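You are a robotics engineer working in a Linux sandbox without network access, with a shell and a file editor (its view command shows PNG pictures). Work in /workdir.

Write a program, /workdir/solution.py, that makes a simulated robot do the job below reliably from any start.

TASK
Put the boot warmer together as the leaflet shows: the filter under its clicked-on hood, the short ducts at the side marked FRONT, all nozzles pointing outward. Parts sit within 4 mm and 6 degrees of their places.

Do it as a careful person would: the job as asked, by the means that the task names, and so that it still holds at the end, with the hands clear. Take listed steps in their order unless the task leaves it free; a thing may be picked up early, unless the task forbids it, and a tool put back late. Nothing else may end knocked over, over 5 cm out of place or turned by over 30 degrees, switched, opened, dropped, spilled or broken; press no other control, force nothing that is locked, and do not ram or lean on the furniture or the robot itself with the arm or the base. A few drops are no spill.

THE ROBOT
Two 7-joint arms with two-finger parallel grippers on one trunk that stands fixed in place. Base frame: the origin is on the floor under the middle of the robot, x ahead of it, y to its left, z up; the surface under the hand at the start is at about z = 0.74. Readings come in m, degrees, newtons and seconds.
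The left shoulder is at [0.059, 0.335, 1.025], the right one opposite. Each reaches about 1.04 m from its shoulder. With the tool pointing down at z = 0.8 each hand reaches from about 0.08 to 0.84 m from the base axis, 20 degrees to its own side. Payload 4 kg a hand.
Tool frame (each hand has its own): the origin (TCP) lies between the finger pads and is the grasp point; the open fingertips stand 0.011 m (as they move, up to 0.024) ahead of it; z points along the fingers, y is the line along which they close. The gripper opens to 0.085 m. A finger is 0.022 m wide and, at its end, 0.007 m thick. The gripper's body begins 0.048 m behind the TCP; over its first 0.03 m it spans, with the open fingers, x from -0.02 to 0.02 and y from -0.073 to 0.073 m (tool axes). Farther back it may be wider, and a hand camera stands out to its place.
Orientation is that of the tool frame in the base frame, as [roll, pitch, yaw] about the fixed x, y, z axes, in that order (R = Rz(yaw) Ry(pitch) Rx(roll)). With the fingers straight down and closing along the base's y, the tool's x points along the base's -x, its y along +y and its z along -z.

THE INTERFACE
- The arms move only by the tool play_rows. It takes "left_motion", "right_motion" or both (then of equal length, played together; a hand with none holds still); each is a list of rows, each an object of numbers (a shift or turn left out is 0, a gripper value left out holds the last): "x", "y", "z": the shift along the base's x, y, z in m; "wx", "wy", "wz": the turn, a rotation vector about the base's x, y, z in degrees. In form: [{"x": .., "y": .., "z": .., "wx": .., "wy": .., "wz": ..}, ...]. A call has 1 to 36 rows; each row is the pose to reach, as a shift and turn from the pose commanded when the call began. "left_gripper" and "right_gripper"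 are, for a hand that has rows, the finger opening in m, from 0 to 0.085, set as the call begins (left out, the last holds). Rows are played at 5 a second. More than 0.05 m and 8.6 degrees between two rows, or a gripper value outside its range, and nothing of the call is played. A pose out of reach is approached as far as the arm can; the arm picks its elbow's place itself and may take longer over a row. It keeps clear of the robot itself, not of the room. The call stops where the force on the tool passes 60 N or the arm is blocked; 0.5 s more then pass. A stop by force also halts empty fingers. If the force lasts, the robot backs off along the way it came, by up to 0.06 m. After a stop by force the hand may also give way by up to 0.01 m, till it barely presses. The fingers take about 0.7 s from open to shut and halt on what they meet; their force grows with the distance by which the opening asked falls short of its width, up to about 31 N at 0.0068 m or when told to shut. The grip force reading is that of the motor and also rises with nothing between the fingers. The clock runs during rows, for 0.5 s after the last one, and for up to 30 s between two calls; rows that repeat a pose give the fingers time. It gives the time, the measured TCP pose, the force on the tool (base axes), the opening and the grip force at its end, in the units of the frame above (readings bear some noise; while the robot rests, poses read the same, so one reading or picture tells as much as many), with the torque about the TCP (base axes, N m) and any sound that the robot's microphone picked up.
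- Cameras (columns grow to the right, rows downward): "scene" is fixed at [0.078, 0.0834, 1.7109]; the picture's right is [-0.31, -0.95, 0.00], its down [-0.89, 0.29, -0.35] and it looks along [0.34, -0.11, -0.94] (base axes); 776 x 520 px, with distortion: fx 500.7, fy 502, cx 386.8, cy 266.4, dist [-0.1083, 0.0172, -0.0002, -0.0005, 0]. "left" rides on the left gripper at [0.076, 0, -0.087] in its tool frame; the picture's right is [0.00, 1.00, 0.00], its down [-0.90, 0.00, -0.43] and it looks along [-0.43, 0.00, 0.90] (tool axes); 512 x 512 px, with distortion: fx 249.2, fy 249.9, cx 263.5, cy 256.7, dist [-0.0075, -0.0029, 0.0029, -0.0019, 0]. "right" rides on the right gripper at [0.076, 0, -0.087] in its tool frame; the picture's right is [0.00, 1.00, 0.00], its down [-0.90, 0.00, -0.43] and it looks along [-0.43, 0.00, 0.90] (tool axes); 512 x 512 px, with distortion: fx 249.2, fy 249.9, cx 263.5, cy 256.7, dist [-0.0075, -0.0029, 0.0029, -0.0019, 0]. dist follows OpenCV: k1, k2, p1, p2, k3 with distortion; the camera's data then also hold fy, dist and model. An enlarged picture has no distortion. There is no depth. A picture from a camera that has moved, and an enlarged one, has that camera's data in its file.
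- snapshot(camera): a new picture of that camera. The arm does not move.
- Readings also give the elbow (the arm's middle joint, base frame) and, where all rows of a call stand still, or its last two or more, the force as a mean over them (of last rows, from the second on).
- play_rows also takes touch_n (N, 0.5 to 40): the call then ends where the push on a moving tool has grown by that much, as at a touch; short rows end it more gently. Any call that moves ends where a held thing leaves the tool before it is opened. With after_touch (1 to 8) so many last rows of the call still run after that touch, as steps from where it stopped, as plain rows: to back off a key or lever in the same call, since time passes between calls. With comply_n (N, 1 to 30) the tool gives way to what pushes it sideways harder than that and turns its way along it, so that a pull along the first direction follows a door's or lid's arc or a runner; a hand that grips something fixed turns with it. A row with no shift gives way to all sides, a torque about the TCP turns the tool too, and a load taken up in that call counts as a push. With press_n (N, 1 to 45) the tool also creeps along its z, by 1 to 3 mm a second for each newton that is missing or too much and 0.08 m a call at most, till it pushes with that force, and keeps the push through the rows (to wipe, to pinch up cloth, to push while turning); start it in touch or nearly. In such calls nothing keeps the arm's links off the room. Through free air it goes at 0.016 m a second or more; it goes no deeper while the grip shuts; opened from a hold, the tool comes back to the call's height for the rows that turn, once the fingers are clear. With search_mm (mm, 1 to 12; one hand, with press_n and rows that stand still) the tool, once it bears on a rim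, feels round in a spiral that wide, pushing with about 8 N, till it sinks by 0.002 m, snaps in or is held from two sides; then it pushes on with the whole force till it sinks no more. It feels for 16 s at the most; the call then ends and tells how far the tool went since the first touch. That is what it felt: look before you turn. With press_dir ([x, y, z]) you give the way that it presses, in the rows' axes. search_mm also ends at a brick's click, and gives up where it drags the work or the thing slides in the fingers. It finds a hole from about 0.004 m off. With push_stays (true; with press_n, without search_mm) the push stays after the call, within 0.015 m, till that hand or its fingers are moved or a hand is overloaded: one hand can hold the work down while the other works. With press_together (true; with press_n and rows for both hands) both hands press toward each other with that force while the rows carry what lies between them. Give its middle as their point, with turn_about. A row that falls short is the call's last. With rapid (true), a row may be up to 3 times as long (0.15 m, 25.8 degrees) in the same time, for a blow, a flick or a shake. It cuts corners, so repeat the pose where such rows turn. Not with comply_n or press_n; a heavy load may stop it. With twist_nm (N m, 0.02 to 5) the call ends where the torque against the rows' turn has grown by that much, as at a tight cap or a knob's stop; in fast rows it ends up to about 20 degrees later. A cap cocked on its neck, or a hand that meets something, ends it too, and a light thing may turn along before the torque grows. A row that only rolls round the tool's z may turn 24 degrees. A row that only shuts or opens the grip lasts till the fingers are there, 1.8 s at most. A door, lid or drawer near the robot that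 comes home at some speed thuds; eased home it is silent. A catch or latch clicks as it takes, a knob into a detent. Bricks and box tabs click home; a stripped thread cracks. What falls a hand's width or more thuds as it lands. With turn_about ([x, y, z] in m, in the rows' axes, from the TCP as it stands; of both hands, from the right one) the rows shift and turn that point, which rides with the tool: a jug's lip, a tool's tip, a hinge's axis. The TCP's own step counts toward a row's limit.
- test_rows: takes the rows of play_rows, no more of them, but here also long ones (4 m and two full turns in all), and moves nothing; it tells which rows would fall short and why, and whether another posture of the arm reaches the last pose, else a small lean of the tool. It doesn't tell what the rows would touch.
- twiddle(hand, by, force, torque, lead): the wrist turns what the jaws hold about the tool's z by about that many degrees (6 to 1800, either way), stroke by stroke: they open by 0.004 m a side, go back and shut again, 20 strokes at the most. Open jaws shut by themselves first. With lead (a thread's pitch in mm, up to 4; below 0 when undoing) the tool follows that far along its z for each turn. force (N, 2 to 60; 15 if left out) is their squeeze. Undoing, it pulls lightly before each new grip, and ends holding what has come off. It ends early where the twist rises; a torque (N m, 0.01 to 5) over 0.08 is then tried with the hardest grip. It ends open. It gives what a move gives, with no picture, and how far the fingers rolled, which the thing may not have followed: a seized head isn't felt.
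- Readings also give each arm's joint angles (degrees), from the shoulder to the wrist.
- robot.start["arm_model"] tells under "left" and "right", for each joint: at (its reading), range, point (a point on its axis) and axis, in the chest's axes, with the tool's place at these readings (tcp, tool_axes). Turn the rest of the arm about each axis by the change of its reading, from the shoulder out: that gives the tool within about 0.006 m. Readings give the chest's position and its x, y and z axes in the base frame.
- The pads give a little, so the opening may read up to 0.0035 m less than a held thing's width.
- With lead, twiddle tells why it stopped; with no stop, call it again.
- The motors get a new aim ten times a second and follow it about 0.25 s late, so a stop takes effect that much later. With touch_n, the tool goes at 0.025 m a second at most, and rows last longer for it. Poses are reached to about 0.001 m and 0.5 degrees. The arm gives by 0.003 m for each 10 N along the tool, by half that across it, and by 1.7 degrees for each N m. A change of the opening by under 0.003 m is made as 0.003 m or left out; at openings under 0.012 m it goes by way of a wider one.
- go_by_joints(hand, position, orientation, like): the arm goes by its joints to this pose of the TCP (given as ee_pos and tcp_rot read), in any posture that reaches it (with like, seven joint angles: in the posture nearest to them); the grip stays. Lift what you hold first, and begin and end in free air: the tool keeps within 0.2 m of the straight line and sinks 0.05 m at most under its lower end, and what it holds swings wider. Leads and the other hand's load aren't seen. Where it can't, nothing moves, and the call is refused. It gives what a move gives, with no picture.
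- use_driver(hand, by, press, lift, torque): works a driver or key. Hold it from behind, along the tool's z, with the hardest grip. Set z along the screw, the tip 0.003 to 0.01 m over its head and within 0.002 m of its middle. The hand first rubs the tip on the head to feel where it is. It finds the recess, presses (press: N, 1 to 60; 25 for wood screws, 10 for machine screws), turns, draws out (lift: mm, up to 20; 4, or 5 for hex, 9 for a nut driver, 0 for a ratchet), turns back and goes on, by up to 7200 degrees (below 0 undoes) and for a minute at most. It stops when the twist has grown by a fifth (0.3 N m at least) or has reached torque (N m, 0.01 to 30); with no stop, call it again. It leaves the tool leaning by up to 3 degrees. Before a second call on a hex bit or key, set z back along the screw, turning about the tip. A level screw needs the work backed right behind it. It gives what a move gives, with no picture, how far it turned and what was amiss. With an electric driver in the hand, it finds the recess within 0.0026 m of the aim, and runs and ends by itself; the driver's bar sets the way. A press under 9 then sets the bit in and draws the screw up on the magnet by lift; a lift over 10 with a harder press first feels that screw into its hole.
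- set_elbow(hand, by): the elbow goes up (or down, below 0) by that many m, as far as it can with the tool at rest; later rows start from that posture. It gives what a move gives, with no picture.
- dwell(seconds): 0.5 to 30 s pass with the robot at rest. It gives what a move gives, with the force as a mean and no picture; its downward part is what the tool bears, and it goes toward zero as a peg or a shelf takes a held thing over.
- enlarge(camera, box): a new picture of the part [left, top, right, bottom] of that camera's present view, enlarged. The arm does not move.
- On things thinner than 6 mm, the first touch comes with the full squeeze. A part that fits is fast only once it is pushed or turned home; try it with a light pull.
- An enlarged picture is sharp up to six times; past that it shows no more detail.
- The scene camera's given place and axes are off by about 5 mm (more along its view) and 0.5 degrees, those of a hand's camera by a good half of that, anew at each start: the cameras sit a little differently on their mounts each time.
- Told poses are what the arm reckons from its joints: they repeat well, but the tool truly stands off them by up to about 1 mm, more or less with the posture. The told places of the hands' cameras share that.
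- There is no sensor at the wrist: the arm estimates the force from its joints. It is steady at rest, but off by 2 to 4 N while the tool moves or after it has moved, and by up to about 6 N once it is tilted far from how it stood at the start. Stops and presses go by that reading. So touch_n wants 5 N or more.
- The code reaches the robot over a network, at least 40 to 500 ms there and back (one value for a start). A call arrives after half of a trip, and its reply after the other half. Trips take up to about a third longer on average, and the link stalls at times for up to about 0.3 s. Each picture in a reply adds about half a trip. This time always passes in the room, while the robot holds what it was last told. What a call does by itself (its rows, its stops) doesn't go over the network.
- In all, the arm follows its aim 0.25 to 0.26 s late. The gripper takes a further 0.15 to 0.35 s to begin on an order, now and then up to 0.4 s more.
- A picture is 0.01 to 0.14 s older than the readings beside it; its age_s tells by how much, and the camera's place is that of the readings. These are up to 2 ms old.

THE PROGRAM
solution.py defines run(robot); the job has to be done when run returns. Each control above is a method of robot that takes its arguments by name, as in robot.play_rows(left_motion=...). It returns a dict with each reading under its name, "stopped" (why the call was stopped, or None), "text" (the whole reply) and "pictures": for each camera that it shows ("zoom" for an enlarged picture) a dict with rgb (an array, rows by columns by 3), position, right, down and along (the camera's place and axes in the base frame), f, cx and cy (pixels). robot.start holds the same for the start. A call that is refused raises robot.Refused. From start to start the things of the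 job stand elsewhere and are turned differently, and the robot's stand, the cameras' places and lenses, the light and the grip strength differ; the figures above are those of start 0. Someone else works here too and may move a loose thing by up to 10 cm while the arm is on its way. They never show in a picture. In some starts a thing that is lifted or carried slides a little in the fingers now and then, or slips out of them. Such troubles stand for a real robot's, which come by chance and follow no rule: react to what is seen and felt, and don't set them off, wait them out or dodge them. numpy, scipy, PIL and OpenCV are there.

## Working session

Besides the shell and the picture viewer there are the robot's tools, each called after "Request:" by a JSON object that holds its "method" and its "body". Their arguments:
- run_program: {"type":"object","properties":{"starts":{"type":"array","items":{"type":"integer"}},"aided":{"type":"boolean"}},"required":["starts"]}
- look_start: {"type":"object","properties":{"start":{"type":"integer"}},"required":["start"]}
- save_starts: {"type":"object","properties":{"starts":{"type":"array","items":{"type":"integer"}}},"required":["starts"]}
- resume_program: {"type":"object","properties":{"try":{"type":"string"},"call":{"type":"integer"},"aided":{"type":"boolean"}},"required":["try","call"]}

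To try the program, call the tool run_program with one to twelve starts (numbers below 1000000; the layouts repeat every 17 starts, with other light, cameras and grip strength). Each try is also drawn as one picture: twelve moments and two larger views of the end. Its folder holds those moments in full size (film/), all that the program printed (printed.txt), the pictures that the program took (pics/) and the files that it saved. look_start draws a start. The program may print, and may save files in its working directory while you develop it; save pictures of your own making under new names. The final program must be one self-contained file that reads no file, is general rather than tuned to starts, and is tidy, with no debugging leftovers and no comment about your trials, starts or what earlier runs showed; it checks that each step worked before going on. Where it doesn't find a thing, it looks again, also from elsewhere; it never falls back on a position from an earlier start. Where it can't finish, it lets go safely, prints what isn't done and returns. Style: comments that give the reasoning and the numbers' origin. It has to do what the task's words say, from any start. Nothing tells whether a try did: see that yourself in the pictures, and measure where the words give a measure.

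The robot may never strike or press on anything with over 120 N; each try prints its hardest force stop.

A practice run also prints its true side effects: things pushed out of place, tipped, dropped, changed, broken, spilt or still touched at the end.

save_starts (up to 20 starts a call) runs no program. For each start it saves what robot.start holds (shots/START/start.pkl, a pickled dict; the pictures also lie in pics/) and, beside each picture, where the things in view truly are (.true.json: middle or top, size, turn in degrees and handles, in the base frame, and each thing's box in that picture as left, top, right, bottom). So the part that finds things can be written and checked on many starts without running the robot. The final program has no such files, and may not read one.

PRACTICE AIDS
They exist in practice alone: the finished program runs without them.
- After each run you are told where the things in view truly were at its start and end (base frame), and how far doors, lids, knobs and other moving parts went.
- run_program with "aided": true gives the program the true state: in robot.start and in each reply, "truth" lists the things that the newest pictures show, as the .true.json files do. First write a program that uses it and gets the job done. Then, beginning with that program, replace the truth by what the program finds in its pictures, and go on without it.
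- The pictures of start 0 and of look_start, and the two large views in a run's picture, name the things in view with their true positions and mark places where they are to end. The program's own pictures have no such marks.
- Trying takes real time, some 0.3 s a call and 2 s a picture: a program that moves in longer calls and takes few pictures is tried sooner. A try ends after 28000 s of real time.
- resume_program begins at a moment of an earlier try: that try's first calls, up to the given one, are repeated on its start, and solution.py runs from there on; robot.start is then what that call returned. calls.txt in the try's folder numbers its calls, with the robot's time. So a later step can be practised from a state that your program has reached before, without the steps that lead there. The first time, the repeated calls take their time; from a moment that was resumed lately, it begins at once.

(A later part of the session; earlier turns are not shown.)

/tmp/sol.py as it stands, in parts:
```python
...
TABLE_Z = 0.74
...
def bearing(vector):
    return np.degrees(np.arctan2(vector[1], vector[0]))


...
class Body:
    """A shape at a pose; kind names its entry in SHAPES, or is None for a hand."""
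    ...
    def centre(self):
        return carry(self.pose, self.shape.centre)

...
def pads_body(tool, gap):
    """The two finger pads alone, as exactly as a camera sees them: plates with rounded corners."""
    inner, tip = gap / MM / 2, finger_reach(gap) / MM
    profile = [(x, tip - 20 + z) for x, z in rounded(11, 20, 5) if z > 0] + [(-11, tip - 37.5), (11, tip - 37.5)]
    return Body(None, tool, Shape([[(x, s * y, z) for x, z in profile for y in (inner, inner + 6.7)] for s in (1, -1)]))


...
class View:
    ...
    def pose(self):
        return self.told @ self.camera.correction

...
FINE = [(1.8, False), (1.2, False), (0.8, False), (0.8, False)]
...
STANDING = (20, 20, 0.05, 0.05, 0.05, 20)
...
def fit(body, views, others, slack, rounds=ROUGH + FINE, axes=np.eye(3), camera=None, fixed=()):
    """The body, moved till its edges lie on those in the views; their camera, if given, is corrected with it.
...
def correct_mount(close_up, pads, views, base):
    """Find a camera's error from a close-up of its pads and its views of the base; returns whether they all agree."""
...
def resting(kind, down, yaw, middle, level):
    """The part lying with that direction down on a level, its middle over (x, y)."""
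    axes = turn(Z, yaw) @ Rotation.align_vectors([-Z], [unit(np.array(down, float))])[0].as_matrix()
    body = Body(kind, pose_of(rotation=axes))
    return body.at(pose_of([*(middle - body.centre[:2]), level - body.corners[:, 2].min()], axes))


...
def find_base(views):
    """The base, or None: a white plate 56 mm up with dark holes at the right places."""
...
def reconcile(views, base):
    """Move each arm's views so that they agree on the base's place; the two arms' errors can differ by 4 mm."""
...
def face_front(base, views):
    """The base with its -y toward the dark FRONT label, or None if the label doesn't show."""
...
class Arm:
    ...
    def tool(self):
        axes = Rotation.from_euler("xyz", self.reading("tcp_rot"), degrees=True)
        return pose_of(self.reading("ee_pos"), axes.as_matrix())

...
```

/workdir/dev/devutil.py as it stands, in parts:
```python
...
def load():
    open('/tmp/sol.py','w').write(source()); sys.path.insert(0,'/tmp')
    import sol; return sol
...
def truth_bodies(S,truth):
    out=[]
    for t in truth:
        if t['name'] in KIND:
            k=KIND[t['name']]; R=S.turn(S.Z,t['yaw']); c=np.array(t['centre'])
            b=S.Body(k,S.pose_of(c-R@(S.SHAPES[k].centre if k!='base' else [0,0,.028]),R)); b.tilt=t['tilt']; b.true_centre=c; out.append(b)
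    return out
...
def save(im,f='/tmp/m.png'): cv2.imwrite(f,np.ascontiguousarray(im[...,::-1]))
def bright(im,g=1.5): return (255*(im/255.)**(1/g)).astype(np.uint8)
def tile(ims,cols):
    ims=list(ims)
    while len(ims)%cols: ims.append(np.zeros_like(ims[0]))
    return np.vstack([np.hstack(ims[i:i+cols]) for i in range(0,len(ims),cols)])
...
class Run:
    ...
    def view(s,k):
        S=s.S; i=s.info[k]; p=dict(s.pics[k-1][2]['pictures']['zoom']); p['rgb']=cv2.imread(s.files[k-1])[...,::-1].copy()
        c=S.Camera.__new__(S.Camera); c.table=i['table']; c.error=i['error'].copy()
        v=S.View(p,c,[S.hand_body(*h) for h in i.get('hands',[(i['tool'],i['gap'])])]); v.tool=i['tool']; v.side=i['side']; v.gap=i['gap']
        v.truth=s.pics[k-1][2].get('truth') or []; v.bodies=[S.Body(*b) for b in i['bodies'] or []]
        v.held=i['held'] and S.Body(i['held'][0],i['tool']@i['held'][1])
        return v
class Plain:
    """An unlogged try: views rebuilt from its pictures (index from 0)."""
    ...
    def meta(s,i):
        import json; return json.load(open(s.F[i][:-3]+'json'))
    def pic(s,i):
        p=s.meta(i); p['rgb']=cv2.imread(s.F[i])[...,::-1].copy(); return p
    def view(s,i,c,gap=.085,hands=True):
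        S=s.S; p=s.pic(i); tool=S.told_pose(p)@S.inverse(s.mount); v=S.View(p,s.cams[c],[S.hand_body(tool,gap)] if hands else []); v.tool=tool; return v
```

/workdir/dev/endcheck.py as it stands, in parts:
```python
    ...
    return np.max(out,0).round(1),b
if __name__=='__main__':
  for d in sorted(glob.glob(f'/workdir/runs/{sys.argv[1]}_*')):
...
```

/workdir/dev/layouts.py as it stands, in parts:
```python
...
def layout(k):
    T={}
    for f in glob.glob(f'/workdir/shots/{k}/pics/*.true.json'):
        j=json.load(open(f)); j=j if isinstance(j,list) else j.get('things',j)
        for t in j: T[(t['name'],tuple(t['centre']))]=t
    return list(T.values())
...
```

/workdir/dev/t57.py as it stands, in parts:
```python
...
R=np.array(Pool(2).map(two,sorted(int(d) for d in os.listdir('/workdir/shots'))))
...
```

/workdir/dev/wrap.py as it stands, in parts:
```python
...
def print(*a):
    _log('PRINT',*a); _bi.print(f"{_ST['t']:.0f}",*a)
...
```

View /tmp/m.png

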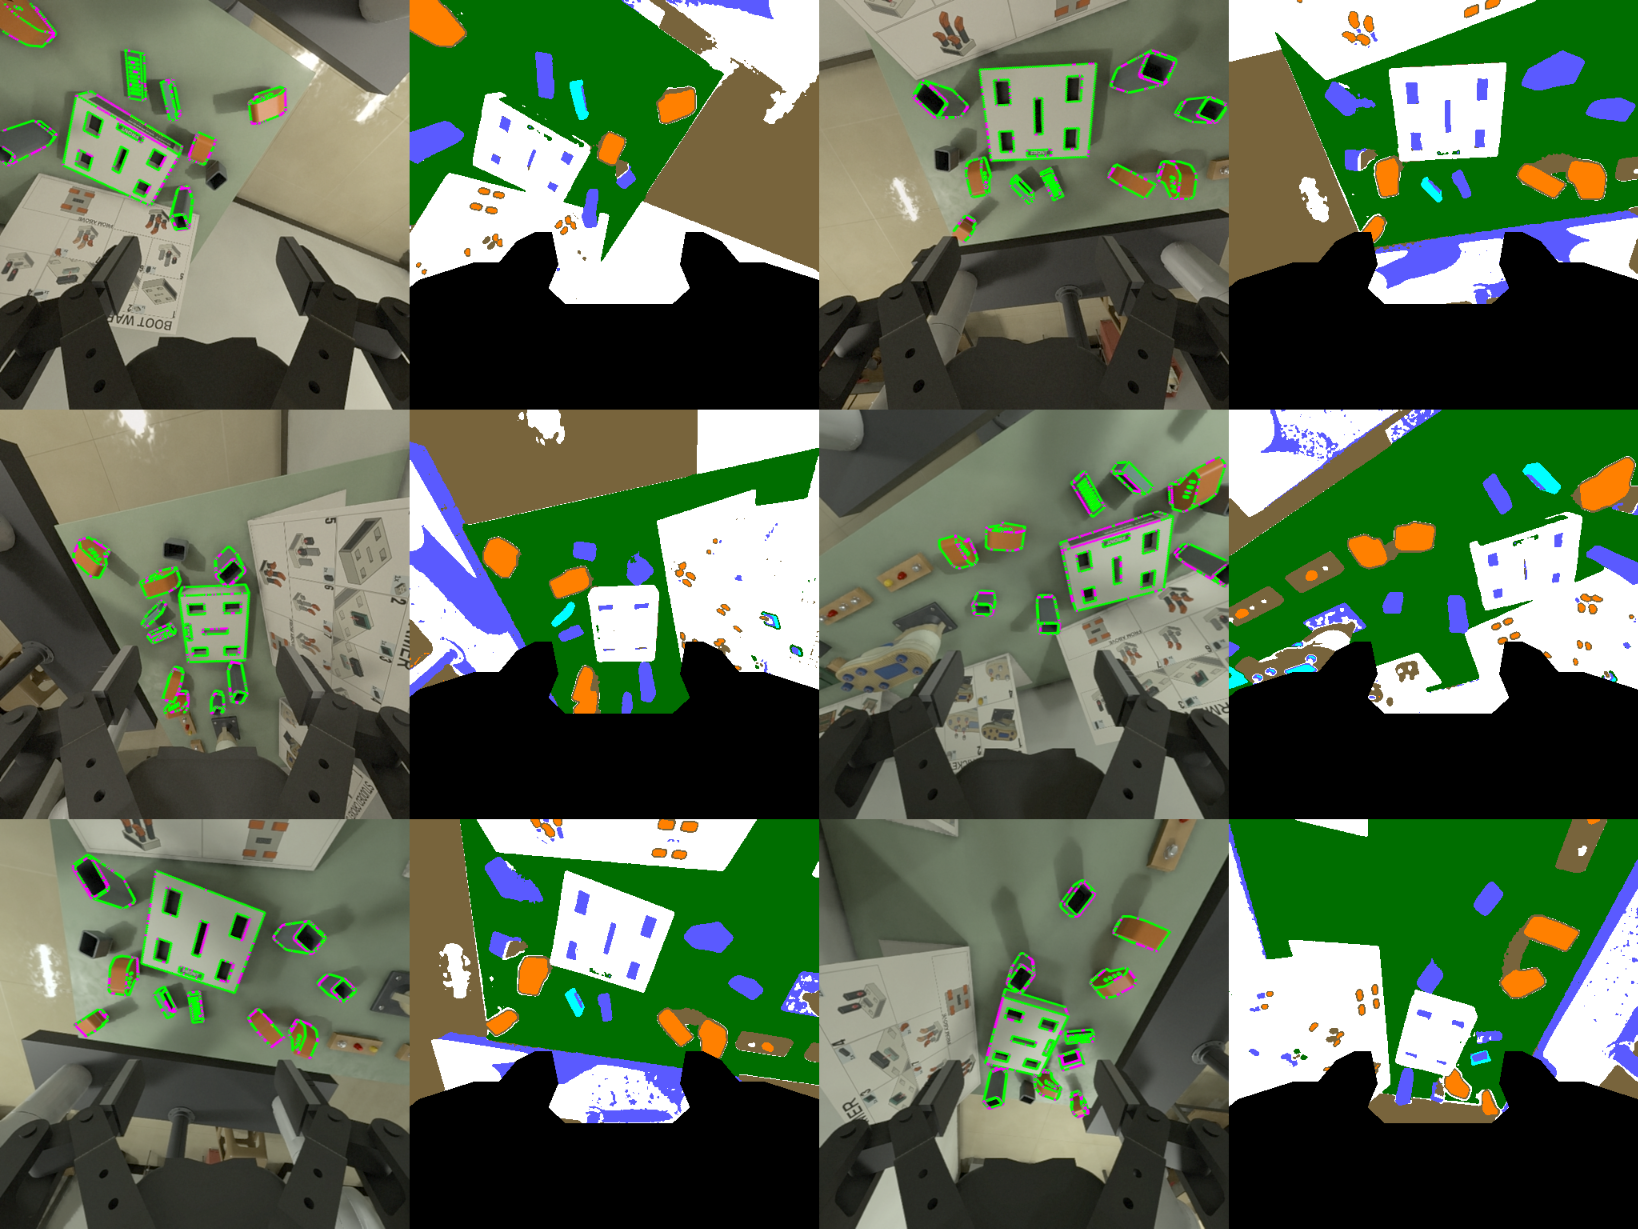

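```bash
cd /workdir/dev && ls ../shots | wc -l; cat colstat.py | head -40; cat > t73.py <<'EOF'
from devutil import *
S=load(); R=Plain(S,sys.argv[1]); t0,t1=float(sys.argv[2]),float(sys.argv[3])
T={int(l.split()[0]):float(l.split()[1]) for l in open(R.dir+'/calls.txt')}
ims=[]
for i,f in enumerate(R.F):
    c=int(os.path.basename(f).split('_')[0]); m=R.meta(i)
    if t0<=T[c]<=t1 and (m['f']>262 or 'all' in sys.argv):
        im=cv2.resize(bright(R.pic(i)['rgb']),(256,256),interpolation=cv2.INTER_AREA); cv2.putText(im,f'{i} c{c} {T[c]:.0f}s',(4,16),0,.5,(255,255,0),1,cv2.LINE_AA); ims.append(im)
print(len(ims)); save(tile(ims[:42],7))
EOF
python3 t73.py 039_start7002 900 2600
```

```text
117
from devutil import *
from rect import proj
S=load()
np.set_printoptions(suppress=True,precision=2,linewidth=200)
canvas=np.zeros((900,900,3),np.uint8); canvas2=np.zeros((600,900,3),np.uint8)
COL={'base':(255,255,255),'filter':(0,255,255),'hood':(255,0,255),'long duct':(90,90,255),'short duct':(90,90,255),'nozzle':(255,128,0),'rest':(0,130,0)}
for n in STARTS:
    d,T=survey_data(n); B=truth_bodies(S,T)
    if len(B)!=11: print(n,'bodies',len(B))
    for cam in ('left','right'):
        acc={}; tabs=[]
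        for e in d:
            if e['tag']!='survey' or e['cam']!=cam: continue
            pic=e['pic']; im=np.log(cv2.GaussianBlur(pic['rgb'].astype(np.float32),(0,0),1.0)+4)
            f=np.dstack([im[...,0]-im[...,1],im[...,2]-im[...,1],im.mean(2)])
            lab=np.full((512,512),-1,np.int32)
            for i in np.argsort([-np.linalg.norm(b.centre-pic['position']) for b in B]):
                b=B[i]
                for s in b.shape.solids:
                    cv2.fillConvexPoly(lab,cv2.convexHull(proj(pic,S.carry(b.pose,s)).round().astype(np.int32)),int(i))
            lab[270:]=-2
            for i,b in enumerate(B):
                m=cv2.erode((lab==i).astype(np.uint8),np.ones((7,7)))>0
                acc.setdefault(b.kind,[]).append(f[m])
            m=cv2.erode((lab==-1).astype(np.uint8),np.ones((9,9)))>0
            acc.setdefault('rest',[]).append(f[m]); g=f[m]; g=g[(g[:,0]<-.05)&(g[:,1]<-.1)]; tabs.append(np.median(g,0))
        t=np.mean(tabs,0)
        print(n,cam,'table',t,np.std(tabs,0),{k[:3]:(np.median(np.vstack(v),0)-t).round(2).tolist() for k,v in acc.items() if k in('base','long duct','filter','nozzle')})
        for k in ['rest','base','nozzle','filter','long duct','short duct','hood']:
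            v=np.vstack(acc[k])-t; v=v[np.random.permutation(len(v))[:(4000 if k=='rest' else 500)]]
            if not len(v): continue
            u=np.clip((v[:,0]*400+350).astype(int),0,899); w=np.clip((-v[:,1]*400+300).astype(int),0,899); canvas[w,u]=COL[k]
            u=np.clip(((v[:,0]+v[:,1])*400+350).astype(int),0,899); w=np.clip((-v[:,2]*150+150).astype(int),0,599); canvas2[w,u]=COL[k]
for a in np.arange(-.8,1.4,.2):
    x=int(a*400+350); cv2.putText(canvas,f'{a:.1f}',(x-10,890),0,.4,(255,255,0)); cv2.putText(canvas2,f'{a:.1f}',(x-10,590),0,.4,(255,255,0))
for a in np.arange(-1.4,.8,.2): cv2.putText(canvas,f'{a:.1f}',(0,int(-a*400+300)+4),0,.4,(255,255,0))
for a in np.arange(-3,1,.5): cv2.putText(canvas2,f'{a:.1f}',(0,int(-a*150+150)+4),0,.4,(255,255,0))
save(np.hstack([canvas,np.vstack([canvas2,np.zeros((300,900,3),np.uint8)])]))Traceback (most recent call last):
  File "/workdir/dev/t73.py", line 7, in <module>
    if t0<=T[c]<=t1 and (m['f']>262 or 'all' in sys.argv):
           ~^^^
KeyError: 1385
```

View /tmp/m.png

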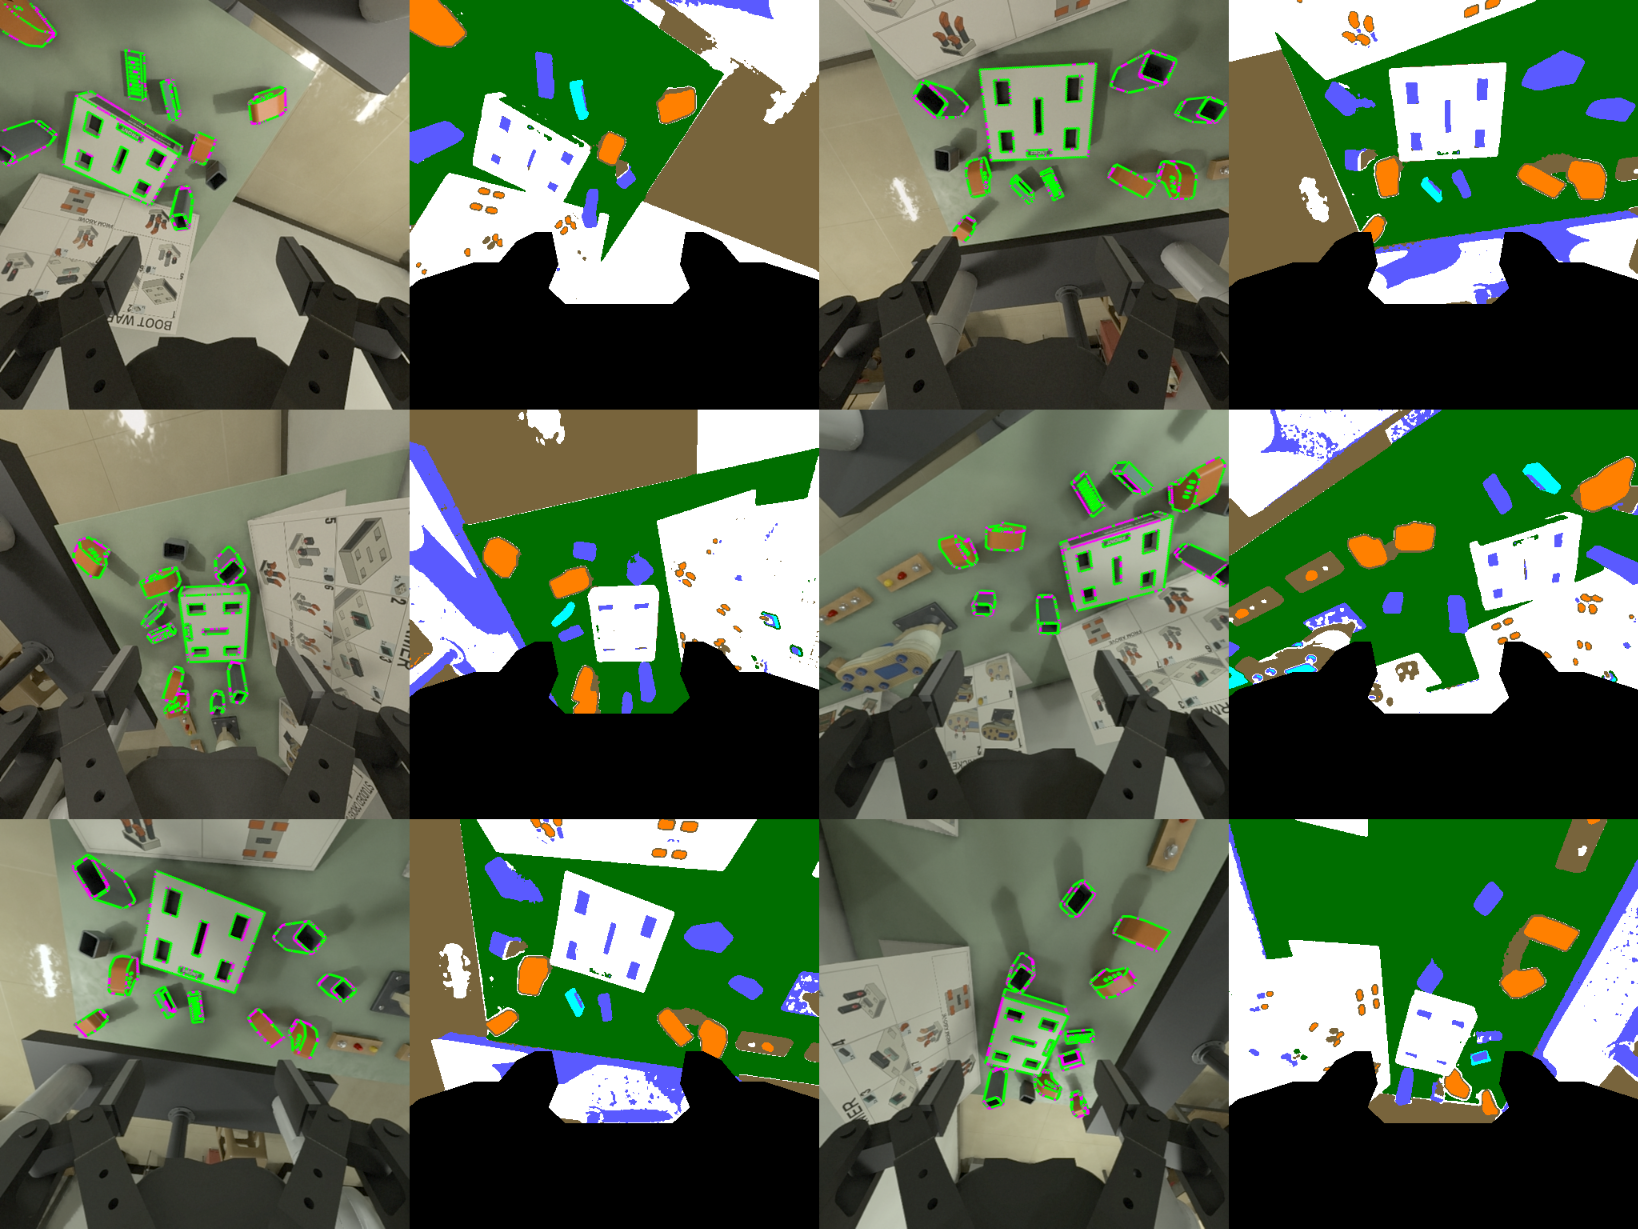

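```bash
cd /workdir/dev && cat > t73.py <<'EOF'
from devutil import *
S=load(); R=Plain(S,sys.argv[1]); t0,t1=float(sys.argv[2]),float(sys.argv[3])
T=[(int(l.split()[0]),float(l.split()[1])) for l in open(R.dir+'/calls.txt') if 'enlarge' in l]
ims=[]
for i,(c,t) in enumerate(T):
    m=R.meta(i)
    if t0<=t<=t1 and (m['f']>262 or 'all' in sys.argv):
        im=cv2.resize(bright(R.pic(i)['rgb']),(224,224),interpolation=cv2.INTER_AREA); cv2.putText(im,f'{i} c{c} {t:.0f}s',(4,16),0,.5,(255,255,0),1,cv2.LINE_AA); ims.append(im)
print(len(ims),len(T),len(R.F)); save(tile(ims[:42],7))
EOF
python3 t73.py 039_start7002 1400 2600
```

```text
23 422 422
```

View /tmp/m.png

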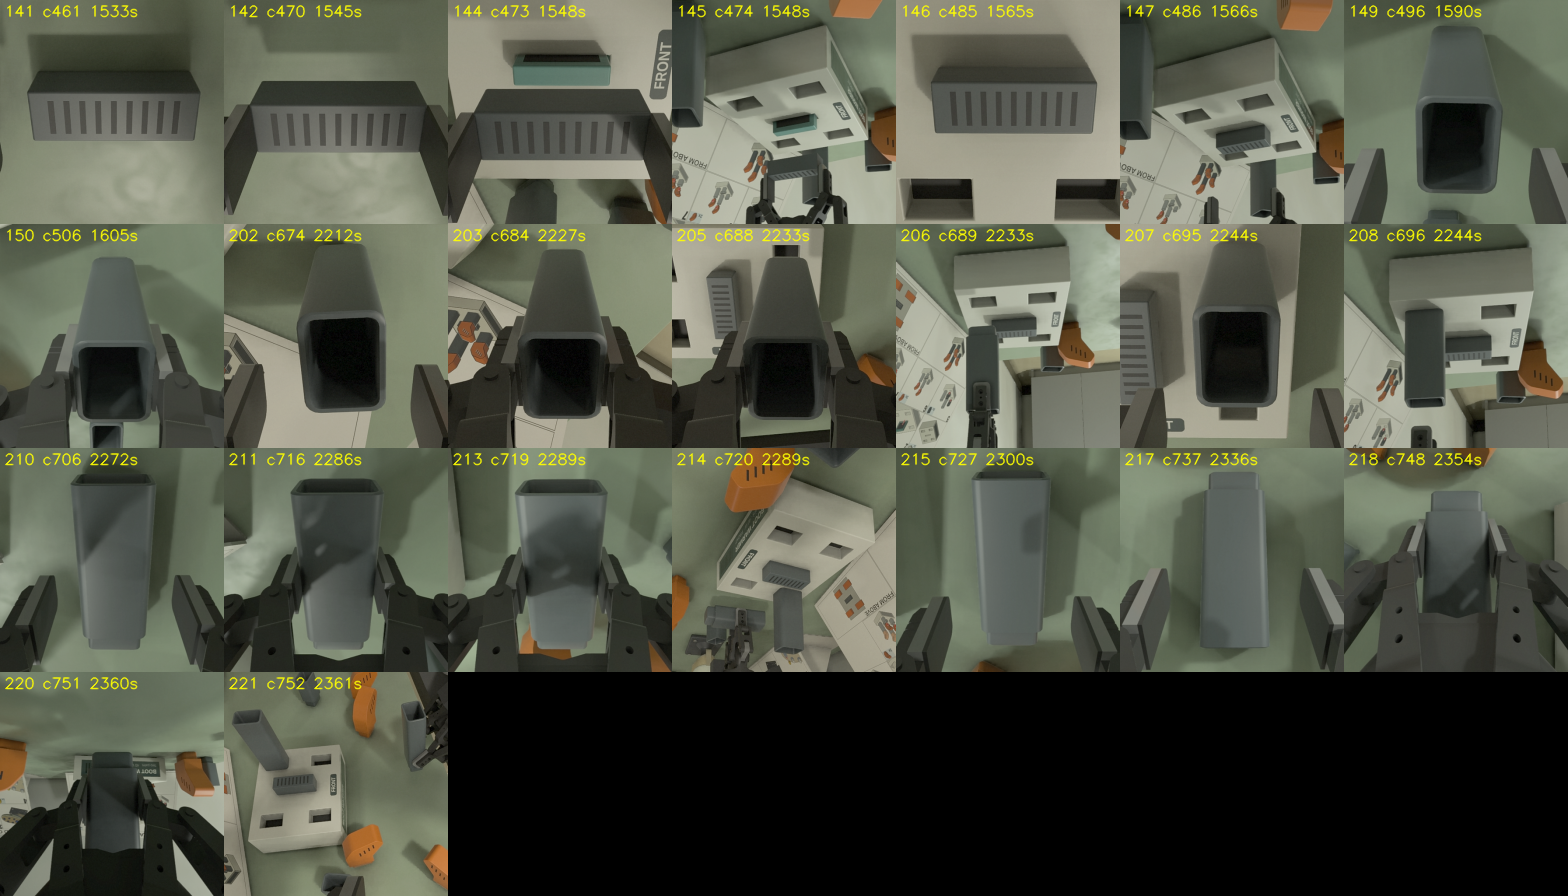

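```bash
cd /workdir/dev && cat src/e_plan.py
```

```text
# ---------------------------------------------------------------- choosing a grip

# Where the pads may go: (closing axis, width across it, spots (y, z) midway between the pads), in mm.
# The filter's and the hood's first spots keep the fingertips 3 mm and more off the base.
GRIP_SPOTS = {"filter": [(X, 14, [(0, 47), (0, 25), (0, 3)]), (Y, 60, [(0, 40), (0, 25), (0, 10)])],
              "hood": [(X, 25, [(0, 15), (0, 6)]), (Y, 71, [(0, 15), (0, 10), (0, 6)])],
              "long duct": [(X, 32.6, [(0, 107), (0, 68), (0, 30)]), (Y, 44.6, [(0, 107), (0, 68), (0, 30)])],
              "short duct": [(X, 32.6, [(0, 52), (0, 41), (0, 30)]), (Y, 44.6, [(0, 52), (0, 41), (0, 30)])],
              "nozzle": [(X, 32.6, [(0, 58), (0, 40)]), (Y, 45, [(0, 24), (0, 19), (0, 14)])]}
# Poorer holds, for parts that have fallen over. The nozzle's last is across the two slopes of its neck.
MAKESHIFT_SPOTS = {"filter": [(Z, 50, [(-15, 25), (15, 25)]), (Y, 60, [(0, 35), (0, 15)])],
                   "hood": [(Z, 21, [(-22, 10.5), (22, 10.5)]), (X, 25, [(-22, 10.5), (22, 10.5)]),
                            (Y, 71, [(0, 10.5)])],
                   "long duct": [],
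                   "short duct": [(Z, 66, [(0, 33)])],
                   "nozzle": [(X, 32.6, [(-15, 62), (-28, 73), (0, 25)]),
                              (unit(np.array([0, 33, 20.8])), 45, [(-4, 50), (-6.5, 54)])]}
# What the open fingers leave to spare in all, going onto a part and coming off it.
SPARE_ON, SPARE_OFF = 18 * MM, 12 * MM
# The hand leans by 57 degrees at most, which lets one move turn a part onto its next side. Seating a part
# it leans by 42 at most; beyond that the camera sees too little of the base.
MOST_LEAN, SEATING_LEAN = 57, 42
Grip = collections.namedtuple("Grip", "pose width cost")
Plan = collections.namedtuple("Plan", "side grip part goal")


def opened(grip, spare):
    return min(grip.width + spare, 0.085)


@functools.cache
def grips_on(kind):
    """Tool poses in the part's frame, from all round each closing axis, that give the pads a fair hold."""
    shape, grips = SHAPES[kind], []
    for makeshift, table in enumerate((GRIP_SPOTS, MAKESHIFT_SPOTS)):
        for axis, width, spots in table[kind]:
            tip, edge = finger_reach(width * MM), Y if axis[0] else X
            pads = np.array(box(np.linspace(-10, 10, 6), (1 - width / 2, width / 2 - 1), np.linspace(-36, -1, 12)))
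            depths = range(-8, 15, 2) if makeshift else range(0, 21, 5)
            for spot, angle, depth, flip in itertools.product(spots, range(0, 360, 10), depths, (0, 180)):
                axes = turn(axis, angle) @ np.column_stack([edge, axis, np.cross(edge, axis)]) @ turn(Z, flip)
                pose = pose_of(np.array([0, *spot]) * MM + axes[:, 2] * (depth * MM - tip), axes)
                touching = (shape.distance(carry(pose, pads * MM + tip * Z)) < 0).reshape(6, 2, 12).mean((0, 2)).min()
                if touching > (0.11 if makeshift else 0.16):
                    # A nozzle's head hides its spigot from a camera on the mouth's side.
                    blind = kind == "nozzle" and axes[1, 0] < 0
                    grips.append(Grip(pose, width * MM, 1.5 * (1 - touching) + width / 50 + blind + 1.5 * makeshift))
    return grips


def strain(side, tools, most_lean):
    """Cost of holding the tool at these poses, and 50 mm above and behind them; inf where the arm can't."""
    lean = np.degrees(np.arccos(np.clip(-tools[..., 2, 2], -1, 1)))
    cost = np.where(lean < most_lean, lean / 20, np.inf)
    for poses in (tools, shifted(tools, 50 * MM * Z), drawn_back(tools, 50 * MM)):
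        wrists, length, joints = posture(side, poses)
        bend, roll, crossing = joints[..., 5], joints[..., 6], -SIDE[side] * wrists[..., 1]
        # Each starts to cost at its first limit and is ruled out at the second, just short of the arm's own.
        for value, easy, limit in ((length, 0.66, FARTHEST - 0.006), (-length, -0.34, -NEAREST - 0.01),
                                   (bend, 100, MOST_BEND - 2), (-bend, -35, -20), (abs(roll), 120, 160),
                                   (crossing, 0, 0.22)):
            cost = cost + np.where(value < limit, np.maximum(value - easy, 0) / (limit - easy) / 3, np.inf)
    return cost


def crowding(scene, part, grip, spare, others):
    """Cost of how near the hand comes to things on its way to the part; inf if it would touch."""
    tool = part.pose @ grip.pose
    # A hold that came to nothing is tried once more, and only if there is no fair other one.
    repeats = sum(distance < 25 * MM and angle < 25 for distance, angle in (apart(tool, pose) for pose in scene.tried))
    shut = hand_body(tool, grip.width + 2 * MM)
    if repeats > 1 or shut.corners[:, 2].min() < TABLE_Z + 1.5 * MM:
        return np.inf
    way = [drawn_back(tool, back) for back in (0, 20 * MM, 40 * MM, STAND_OFF)]
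    hands = [hand_body(pose, opened(grip, spare)) for pose in way + [shifted(way[-1], 50 * MM * Z)]]
    if GRID.headroom(hands, scene.foreign) < 0 or shut.clearance(others) < 2.5 * MM or shut.clearance([part]) < 0:
        return np.inf
    least = 20 * MM
    for hand in hands:
        # The base's top is level and exactly known, so the fingers may come nearer to it.
        least = min(least, hand.clearance(others[1:]), hand.clearance(others[:1]) + 2 * MM)
        if least < 4 * MM or hand.clearance([part]) < 2 * MM:
            return np.inf
    # With a load, the hand comes and goes vertically.
    if any(shut.at(shifted(tool, rise * MM * Z)).clearance(others) < 4 * MM for rise in (30, 70)):
        return np.inf
    return 2 * max(1 - least / (14 * MM), 0) + 3 * repeats


def efforts(side, poses, grips, most_lean):
    """The strain of each grip (columns) on a part at each pose (rows); inf also where a fingertip is in the table."""
    tools = np.array(poses)[:, None] @ np.array([grip.pose for grip in grips])
    widths, up = np.array([grip.width for grip in grips]), tools[..., 2, :]
    lowest = up[..., 3] + finger_reach(widths) * up[..., 2] - 11 * MM * abs(up[..., 0]) - widths / 2 * abs(up[..., 1])
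    possible = (lowest > TABLE_Z) & (-up[..., 2] > np.cos(np.radians(most_lean)))
    costs = np.full(possible.shape, np.inf)
    costs[possible] = strain(side, tools[possible], most_lean)
    return costs


def plans(scene, parts, goals, moving, most_lean=MOST_LEAN, held=None):
    """Yield the ways to carry one of the parts to one of the goals with one grip, easiest first.

    moving is the scene's entry for the part, if the parts given are only imagined.
    held is the plan by which the part has been taken, if it is already in the hand.
    """
    goals = [goal.at(goal.pose @ same) for goal in goals for same in ALIKE[goal.kind]]
    grips = [held.grip] if held else grips_on(parts[0].kind)
    options = []
    for (number, part), side in itertools.product(enumerate(parts), [held.side] if held else SIDE):
        taking = np.array([grip.cost for grip in grips])
        if not held:
            taking += efforts(side, [part.pose], grips, MOST_LEAN)[0]
        usable = np.flatnonzero(np.isfinite(taking))
        if len(goals) and len(usable):
            poses = np.array([goal.pose for goal in goals])
            # Leaning away from the camera puts it right over the part, where it can't see the underside.
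            away = np.maximum(poses[:, 2] @ np.array([grips[u].pose[:, 0] for u in usable]).T, 0)
            costs = taking[usable] + efforts(side, poses, [grips[u] for u in usable], most_lean) + 3 * away
            options += [(costs[g, u], number, usable[u], g, side) for g, u in np.argwhere(np.isfinite(costs))]

    @functools.cache
    def others(number):
        """The things round a part, or None if it lies under one of them and can't be lifted."""
        part = parts[number]
        bodies = scene.bodies(but=moving or part)
        lifted = (part.at(shifted(part.pose, rise * MM * Z)) for rise in (20, 40, 70))
        return bodies if held or all(body.clearance(bodies) > -MM for body in lifted) else None

    @functools.cache
    def crowd(number, choice):
        if others(number) is None:
            return np.inf
        return 0 if held else crowding(scene, parts[number], grips[choice], SPARE_ON, others(number))

    # The collision tests are slow and only add to a cost, so they are made in the order of the costs so far.
    tested = []
    for cost, number, choice, goal, side in sorted(options) + [(np.inf,) * 5]:
        while tested and tested[0][0] <= cost:
            yield heapq.heappop(tested)[-1]
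        if np.isfinite(cost) and np.isfinite(crowd(number, choice)):
            cost += crowd(number, choice) + crowding(scene, goals[goal], grips[choice], SPARE_OFF, others(number))
            if np.isfinite(cost):
                heapq.heappush(tested, (cost, number, choice, goal, side,
                                        Plan(side, grips[choice], parts[number], goals[goal])))


def table_goals(scene, part, downs):
    """Poses on bare table, resting with one of these directions down."""
    goals = [resting(part.kind, down, yaw, spot, TABLE_Z)
             for spot in scene.free_spots() for down in downs for yaw in range(0, 360, 30)]
    return [goal for goal in goals if goal.clearance(scene.bodies(but=part)) > 15 * MM and scene.has_room_for(goal)]


def detour(scene, part, goal):
    """A plan that sets a part down on the table, a move nearer to its goal (or just aside); None if there is none.

    A fallen part may need several: from its head onto a side and from there upright, each turned to suit the next.
    """
    onward, most_lean = [goal], SEATING_LEAN
    for least, most in ((0, 5), (5, 100), (100, 181)):
        if lean_of(part) < least:
            break
        downs = [down for down in RESTS[part.kind] if least <= lean_of(resting(part.kind, down, 0, 0, 0)) < most]
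        goals = untried = table_goals(scene, part, downs)
        while plan := next(plans(scene, [part], untried, None), None):
            if goal is None or any(plans(scene, [plan.goal], onward, part, most_lean)):
                return plan
            untried = [body for body in untried if offset(body, plan.goal)[1] > 5]
        onward, most_lean = goals, MOST_LEAN
    return None


def hindrances(scene, parts, goal):
    """Yield the three other parts that are nearest to these or to their goal, if it would help to have them away."""
    alone = copy.copy(scene)
    alone.loose = parts
    if any(plans(alone, parts, [goal], None, SEATING_LEAN)) or any(detour(alone, part, goal) for part in parts):
        yield from sorted((other for other in scene.loose if other not in parts), key=lambda other: min(
            np.linalg.norm(other.centre - body.centre) for body in parts + [goal]))[:3]


def watching_pose(arm, scene, plan):
    """Where the idle hand's camera best sees the plan's part come down, well away from the working hand."""
    part = plan.goal.at(shifted(plan.goal.pose, 40 * MM * Z))
    tools = np.array([plan.part.pose, part.pose]) @ plan.grip.pose
    busy = np.vstack([tools[:, :2, 3], posture(plan.side, tools)[0][:, :2]])
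    in_the_way = scene.bodies(but=plan.part) + [hand_body(tools[1], plan.grip.width)]
    points = carry(part.pose, part.shape.points[::3])
    own_sight = unit((tools[1] @ arm.mount)[:3, 3] - part.centre)

    def cost(tool):
        eye = (tool @ arm.mount)[:3, 3]
        hidden = np.any([body.entry(eye, points) < 1 for body in in_the_way], axis=0).mean()
        nearness = max(0.3 - np.linalg.norm(busy - tool[:2, 3], axis=1).min(), 0)
        # Two lines of sight fix a depth best where they cross squarely.
        return strain(arm.side, tool, 60) + 6 * hidden + 30 * nearness + 3 * (unit(eye - part.centre) @ own_sight) ** 2

    # The hand points at the part, with its camera under or over it; the part is in view either way.
    choices = itertools.product(SIDE[arm.side] * np.arange(60, 136, 15), (0.36, 0.44, 0.52), ((0, 55), (180, -50)))
    return min((hand_down([*(part.centre + radius * turn(Z, around) @ X)[:2], HIGH - 20 * MM], around + flip, tilt)
                for around, radius, (flip, tilt) in choices), key=cost)
```

```bash
cd /workdir/dev && python3 t73.py 039_start7002 1600 1720 all; sed -n 504,535p ../runs/039_start7002/calls.txt | tr '\n' ';'; python3 - <<'EOF'
from devutil import *
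S=load(); R=Plain(S,'039_start7002')
save(tile([bright(R.pic(i)['rgb']) for i in range(151,157)],3))
for i in range(149,157): print(i,(R.view(i,1).tool[:3,3]*1e3).round())
EOF
```

```text
11 422 422
504 1603.2 s play_rows;505 1605.0 s play_rows;506 1605.1 s enlarge;507 1608.9 s play_rows;508 1609.0 s enlarge;509 1614.3 s go_by_joints;510 1615.5 s play_rows;511 1619.2 s play_rows;512 1622.8 s go_by_joints;513 1624.0 s play_rows;514 1625.8 s play_rows;515 1625.8 s enlarge;516 1633.5 s go_by_joints;517 1634.7 s play_rows;518 1634.8 s enlarge;519 1638.8 s go_by_joints;520 1640.0 s play_rows;521 1640.1 s enlarge;522 1647.7 s go_by_joints;523 1648.8 s play_rows;524 1653.3 s go_by_joints;525 1654.5 s play_rows;526 1654.6 s enlarge;527 1662.4 s go_by_joints;528 1663.6 s play_rows;529 1663.7 s enlarge;530 1667.7 s go_by_joints;531 1668.9 s play_rows;532 1669.0 s enlarge;533 1677.2 s go_by_joints;534 1678.4 s play_rows;535 1678.5 s enlarge;149 [ 525. -156.  895.]
150 [ 525. -156.  878.]
151 [526. -48. 947.]
152 [ 343. -121. 1109.]
153 [ 423.  -11. 1109.]
154 [ 514. -170. 1109.]
155 [ 343.  160. 1109.]
156 [ 424.   49. 1109.]
```

View /tmp/m.png

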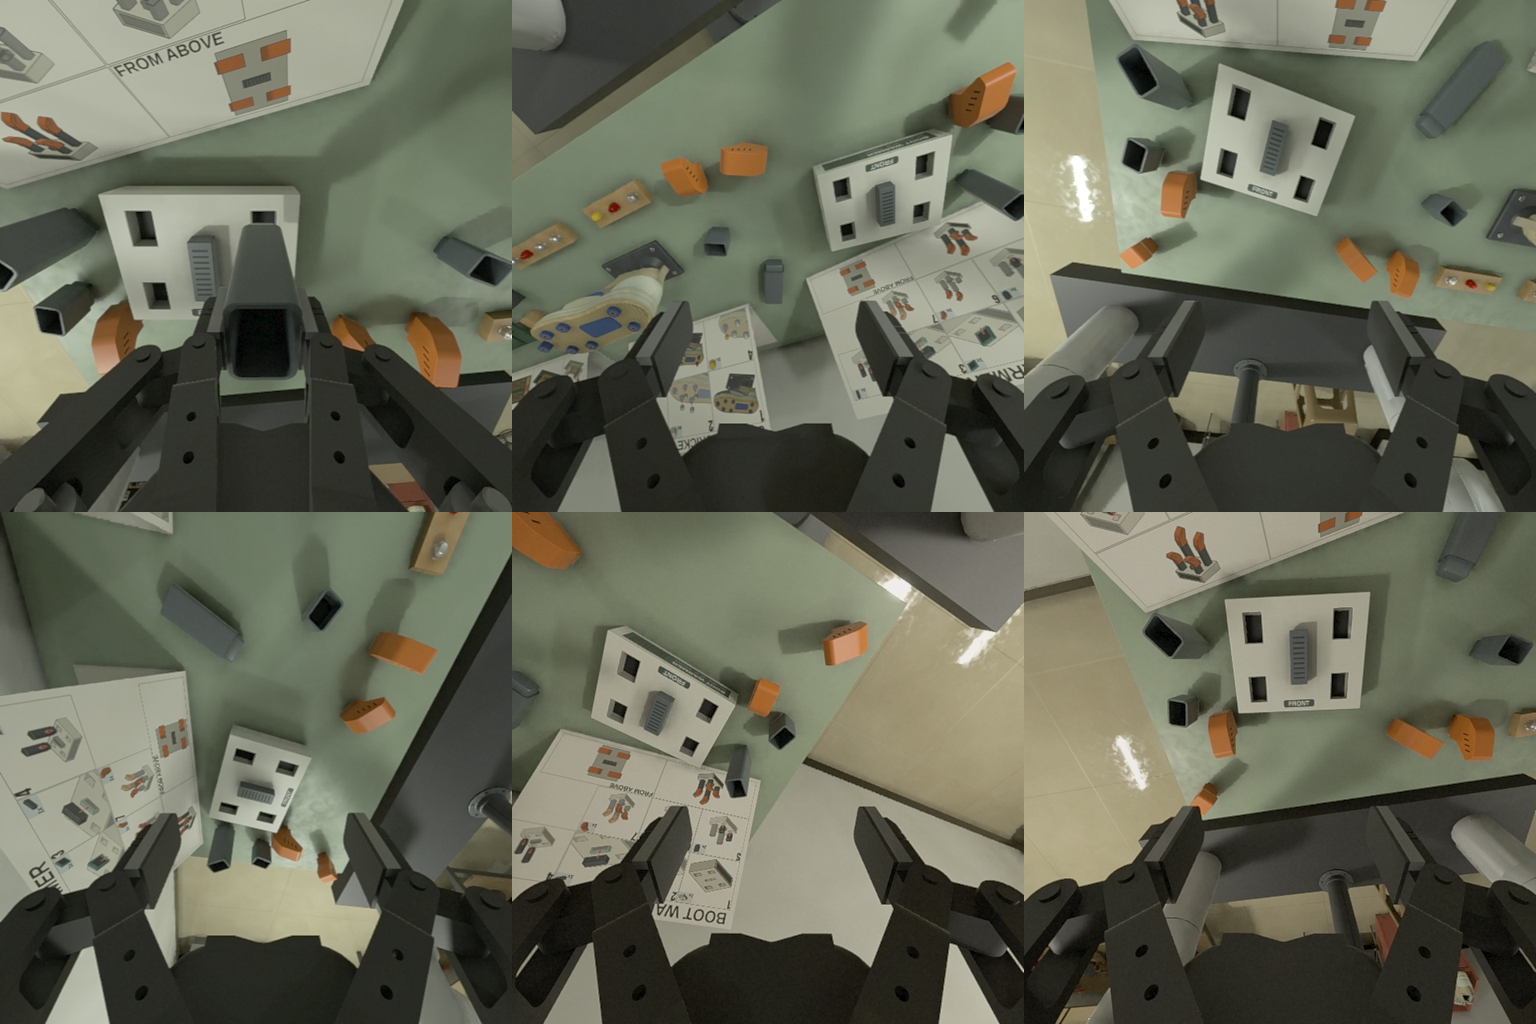

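```bash
cd /workdir/dev && cat mkscenes.py | head -30; ls ../runs/*/rec.pkl | wc -l; ls ../runs/039_start7002 ../runs/039_start7002/pics | head -12; python3 - <<'EOF'
import pickle
C=pickle.load(open('/tmp/t63.pkl','rb')); print(len(C),[c['name'] for c in C]); print(C[0].keys())
EOF
ls ../runs | grep -c . ; ls -d ../runs/* | while read d; do [ -f $d/rec.pkl ] || echo -n "$(basename $d) "; done
```

```text
from devutil import *
from multiprocessing import Pool
S=load(); cv2.setNumThreads(1)
def one(name):
    R=Run(S,name); first=min(k for k,i in R.info.items() if i['bodies'])
    whole=[k for k in R.info if k<first and R.pics[k-1][1]['box']==[0,0,512,512]]
    views=[R.view(k) for k in (7,9,11,13,15,17)]; last=R.view(first)
    far=[R.view(k) for k in ((19,20) if first>20 else (3,4))]
    for v in views+far: v.camera.error=[i['error'] for k,i in R.info.items() if k>=first and i['side']==v.side][0]
    sc=S.Scene(views,far,last.bodies[0],None)
    return name,sc.base.pose,[(b.kind,b.pose) for b in sc.loose],sc.table,None,sc.foreign
names=[os.path.basename(d) for g in sys.argv[1:] for d in sorted(glob.glob('/workdir/runs/'+g))]
with Pool(2) as p: out=p.map(one,names)
for o in out: print(o[0],len(o[2]),[(k[:2],round(S.lean_of(S.Body(k,p)))) for k,p in o[2] if S.lean_of(S.Body(k,p))>.9])
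pickle.dump(out,open('scenes.pkl','wb'))
ims=[]
for name,bp,loose,_,_,F in out:
    im=cv2.applyColorMap(((F-.74).clip(0)*255/.27).astype(np.uint8),cv2.COLORMAP_TURBO)[...,::-1].copy(); im[F==0]=0
    for b in [S.Body('base',bp)]+[S.Body(*b) for b in loose]: im[S.GRID.cell(S.carry(b.pose,b.shape.points))]=(255,255,255)
    im=cv2.resize(im[::-1,::-1],None,fx=1.4,fy=1.4,interpolation=cv2.INTER_NEAREST); cv2.putText(im,name,(5,310),0,.6,(255,255,0),1); im[:,-1]=im[-1]=128; ims.append(im)
save(tile(ims[:12],3))
108
../runs/039_start7002:
calls.txt
film
film.png
pics
printed.txt
solution.py

../runs/039_start7002/pics:
000_left.json
000_left.png
000_right.json
54 ['018_start43', '018_start44', '018_start45', '018_start46', '018_start47', '018_start48', '018_start49', '018_start51', '018_start55', '018_start57', '019_start58', '019_start59', '019_start60', '019_start61', '019_start62', '019_start63', '020_start64', '020_start65', '020_start66', '020_start67', '020_start68', '020_start69', '020_start70', '020_start71', '020_start72', '020_start73', '020_start74', '025_start83', '025_start84', '025_start85', '025_start86', '025_start87', '025_start88', '025_start89', '025_start90', '025_start91', '025_start92', '025_start93', '025_start94', '032_start3405', '032_start6009', '032_start6044', '033_start3409', '033_start3410', '033_start3411', '033_start3412', '033_start3413', '033_start3414', '033_start3415', '033_start3416', '036_start3419', '036_start3426', '036_start3428', '036_start3431']
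dict_keys(['name', 'dis', 'ej', 'es', 'off', 'errs', 'rel'])
167
002_start2 003_start2 004_start2 005_start2 006_start2 007_start2 008_start0 008_start5 009_start102 009_start103 009_start105 009_start106 009_start107 009_start108 009_start109 009_start110 009_start111 009_start113 009_start116 009_start117 022_start76 026_start3400 026_start3401 026_start3402 026_start3403 026_start3404 026_start3405 026_start3406 026_start3407 026_start3408 034_start3417 034_start3418 034_start3419 034_start3420 034_start3421 034_start3422 034_start3423 034_start3424 034_start3425 035_start3426 035_start3427 035_start3428 035_start3429 035_start3430 035_start3431 035_start3432 035_start3433 037_start271828 037_start314159 037_start577215 039_start7000 039_start7001 039_start7002 039_start7003 039_start7004 039_start7005 039_start7006 039_start7007 039_start7008 
```

```bash
cd /workdir/dev && cat > mksurveys.py <<'EOF'
# first surveys of all whole tries, calibrated, with the true parts -> surveys.pkl
from devutil import *
import json
from multiprocessing import Pool
S=load(); cv2.setNumThreads(1)
from sol import *
def layout(n):
    T={}
    for d in glob.glob('/workdir/shots/*'):
        if int(os.path.basename(d))%17==n%17:
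            T={}
            for f in glob.glob(d+'/pics/*.true.json'):
                J=json.load(open(f)); J=J if isinstance(J,list) else J.get('things') or list(J.values())[0]
                for t in J: T[(t['name'],tuple(t['centre']))]=t
            B=truth_bodies(S,list(T.values()))
            if len(B)==11: return B
def one(name):
  try:
    R=Plain(S,name); n=int(name.split('start')[1]); B=layout(n); tb=[b for b in B if b.kind=='base'][0]
    if len(R.F)<18 or [R.meta(i)['f']>262 for i in range(18)]!=[False]*4+[True]*2+[False,True]*6: return None
    first=0 if R.view(6,0).tool[1,3]>tb.centre[1] else 1; sides=[first]*3+[1-first]*3
    W,E=([R.view(a+2*k,sides[k]) for k in range(6)] for a in (6,7)); b=find_base(W); ok=[]
    for s in (0,1):
        v=R.view(4+s,s,hands=False); ok.append(correct_mount(v,pads_body(v.tool,.03),[e for e in E if e.camera is v.camera],b))
    b=fit(find_base(W),W,[],STANDING,FINE); reconcile(W,b); b=face_front(b,W)
    P=[p for p in B if p.kind!='base']; P=[resting(p.kind,-Z,bearing(p.pose[:3,0]),p.centre[:2],TABLE_Z) for p in P]
    P=[fit(p,W,[b]+[q for q in P if q is not p],(1.5,1.5,.05,.05,.05,2),FINE) for p in P]
    return dict(name=name,ok=ok,sides=sides,poses=[v.pose for v in W],base=b.pose,parts=[(p.kind,p.pose) for p in P])
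  except Exception as e: print(name,repr(e))
if __name__=='__main__':
    old=pickle.load(open('surveys.pkl','rb')) if os.path.exists('surveys.pkl') else []
    have={o['name'].split('start')[1] for o in old}
    names={os.path.basename(d).split('start')[1]:os.path.basename(d) for d in sorted(glob.glob('/workdir/runs/0*')) if os.path.basename(d)>='018'}
    out=old+[o for o in Pool(2).map(one,[v for k,v in names.items() if k not in have],1) if o]
    pickle.dump(out,open('surveys.pkl','wb')); print(len(out),[o['name'] for o in out if not all(o['ok'])])
EOF
cat >> devutil.py <<'EOF'
def survey_of(S,o):
    R=Plain(S,o['name']); W=[R.view(6+2*k,s) for k,s in enumerate(o['sides'])]
    for v,p in zip(W,o['poses']): v.told=p
    return W,S.Body('base',o['base']),[S.Body(*p) for p in o['parts']]
EOF
OMP_NUM_THREADS=1 timeout 3000 python3 mksurveys.py
```

```text
93 ['032_start6009']
```

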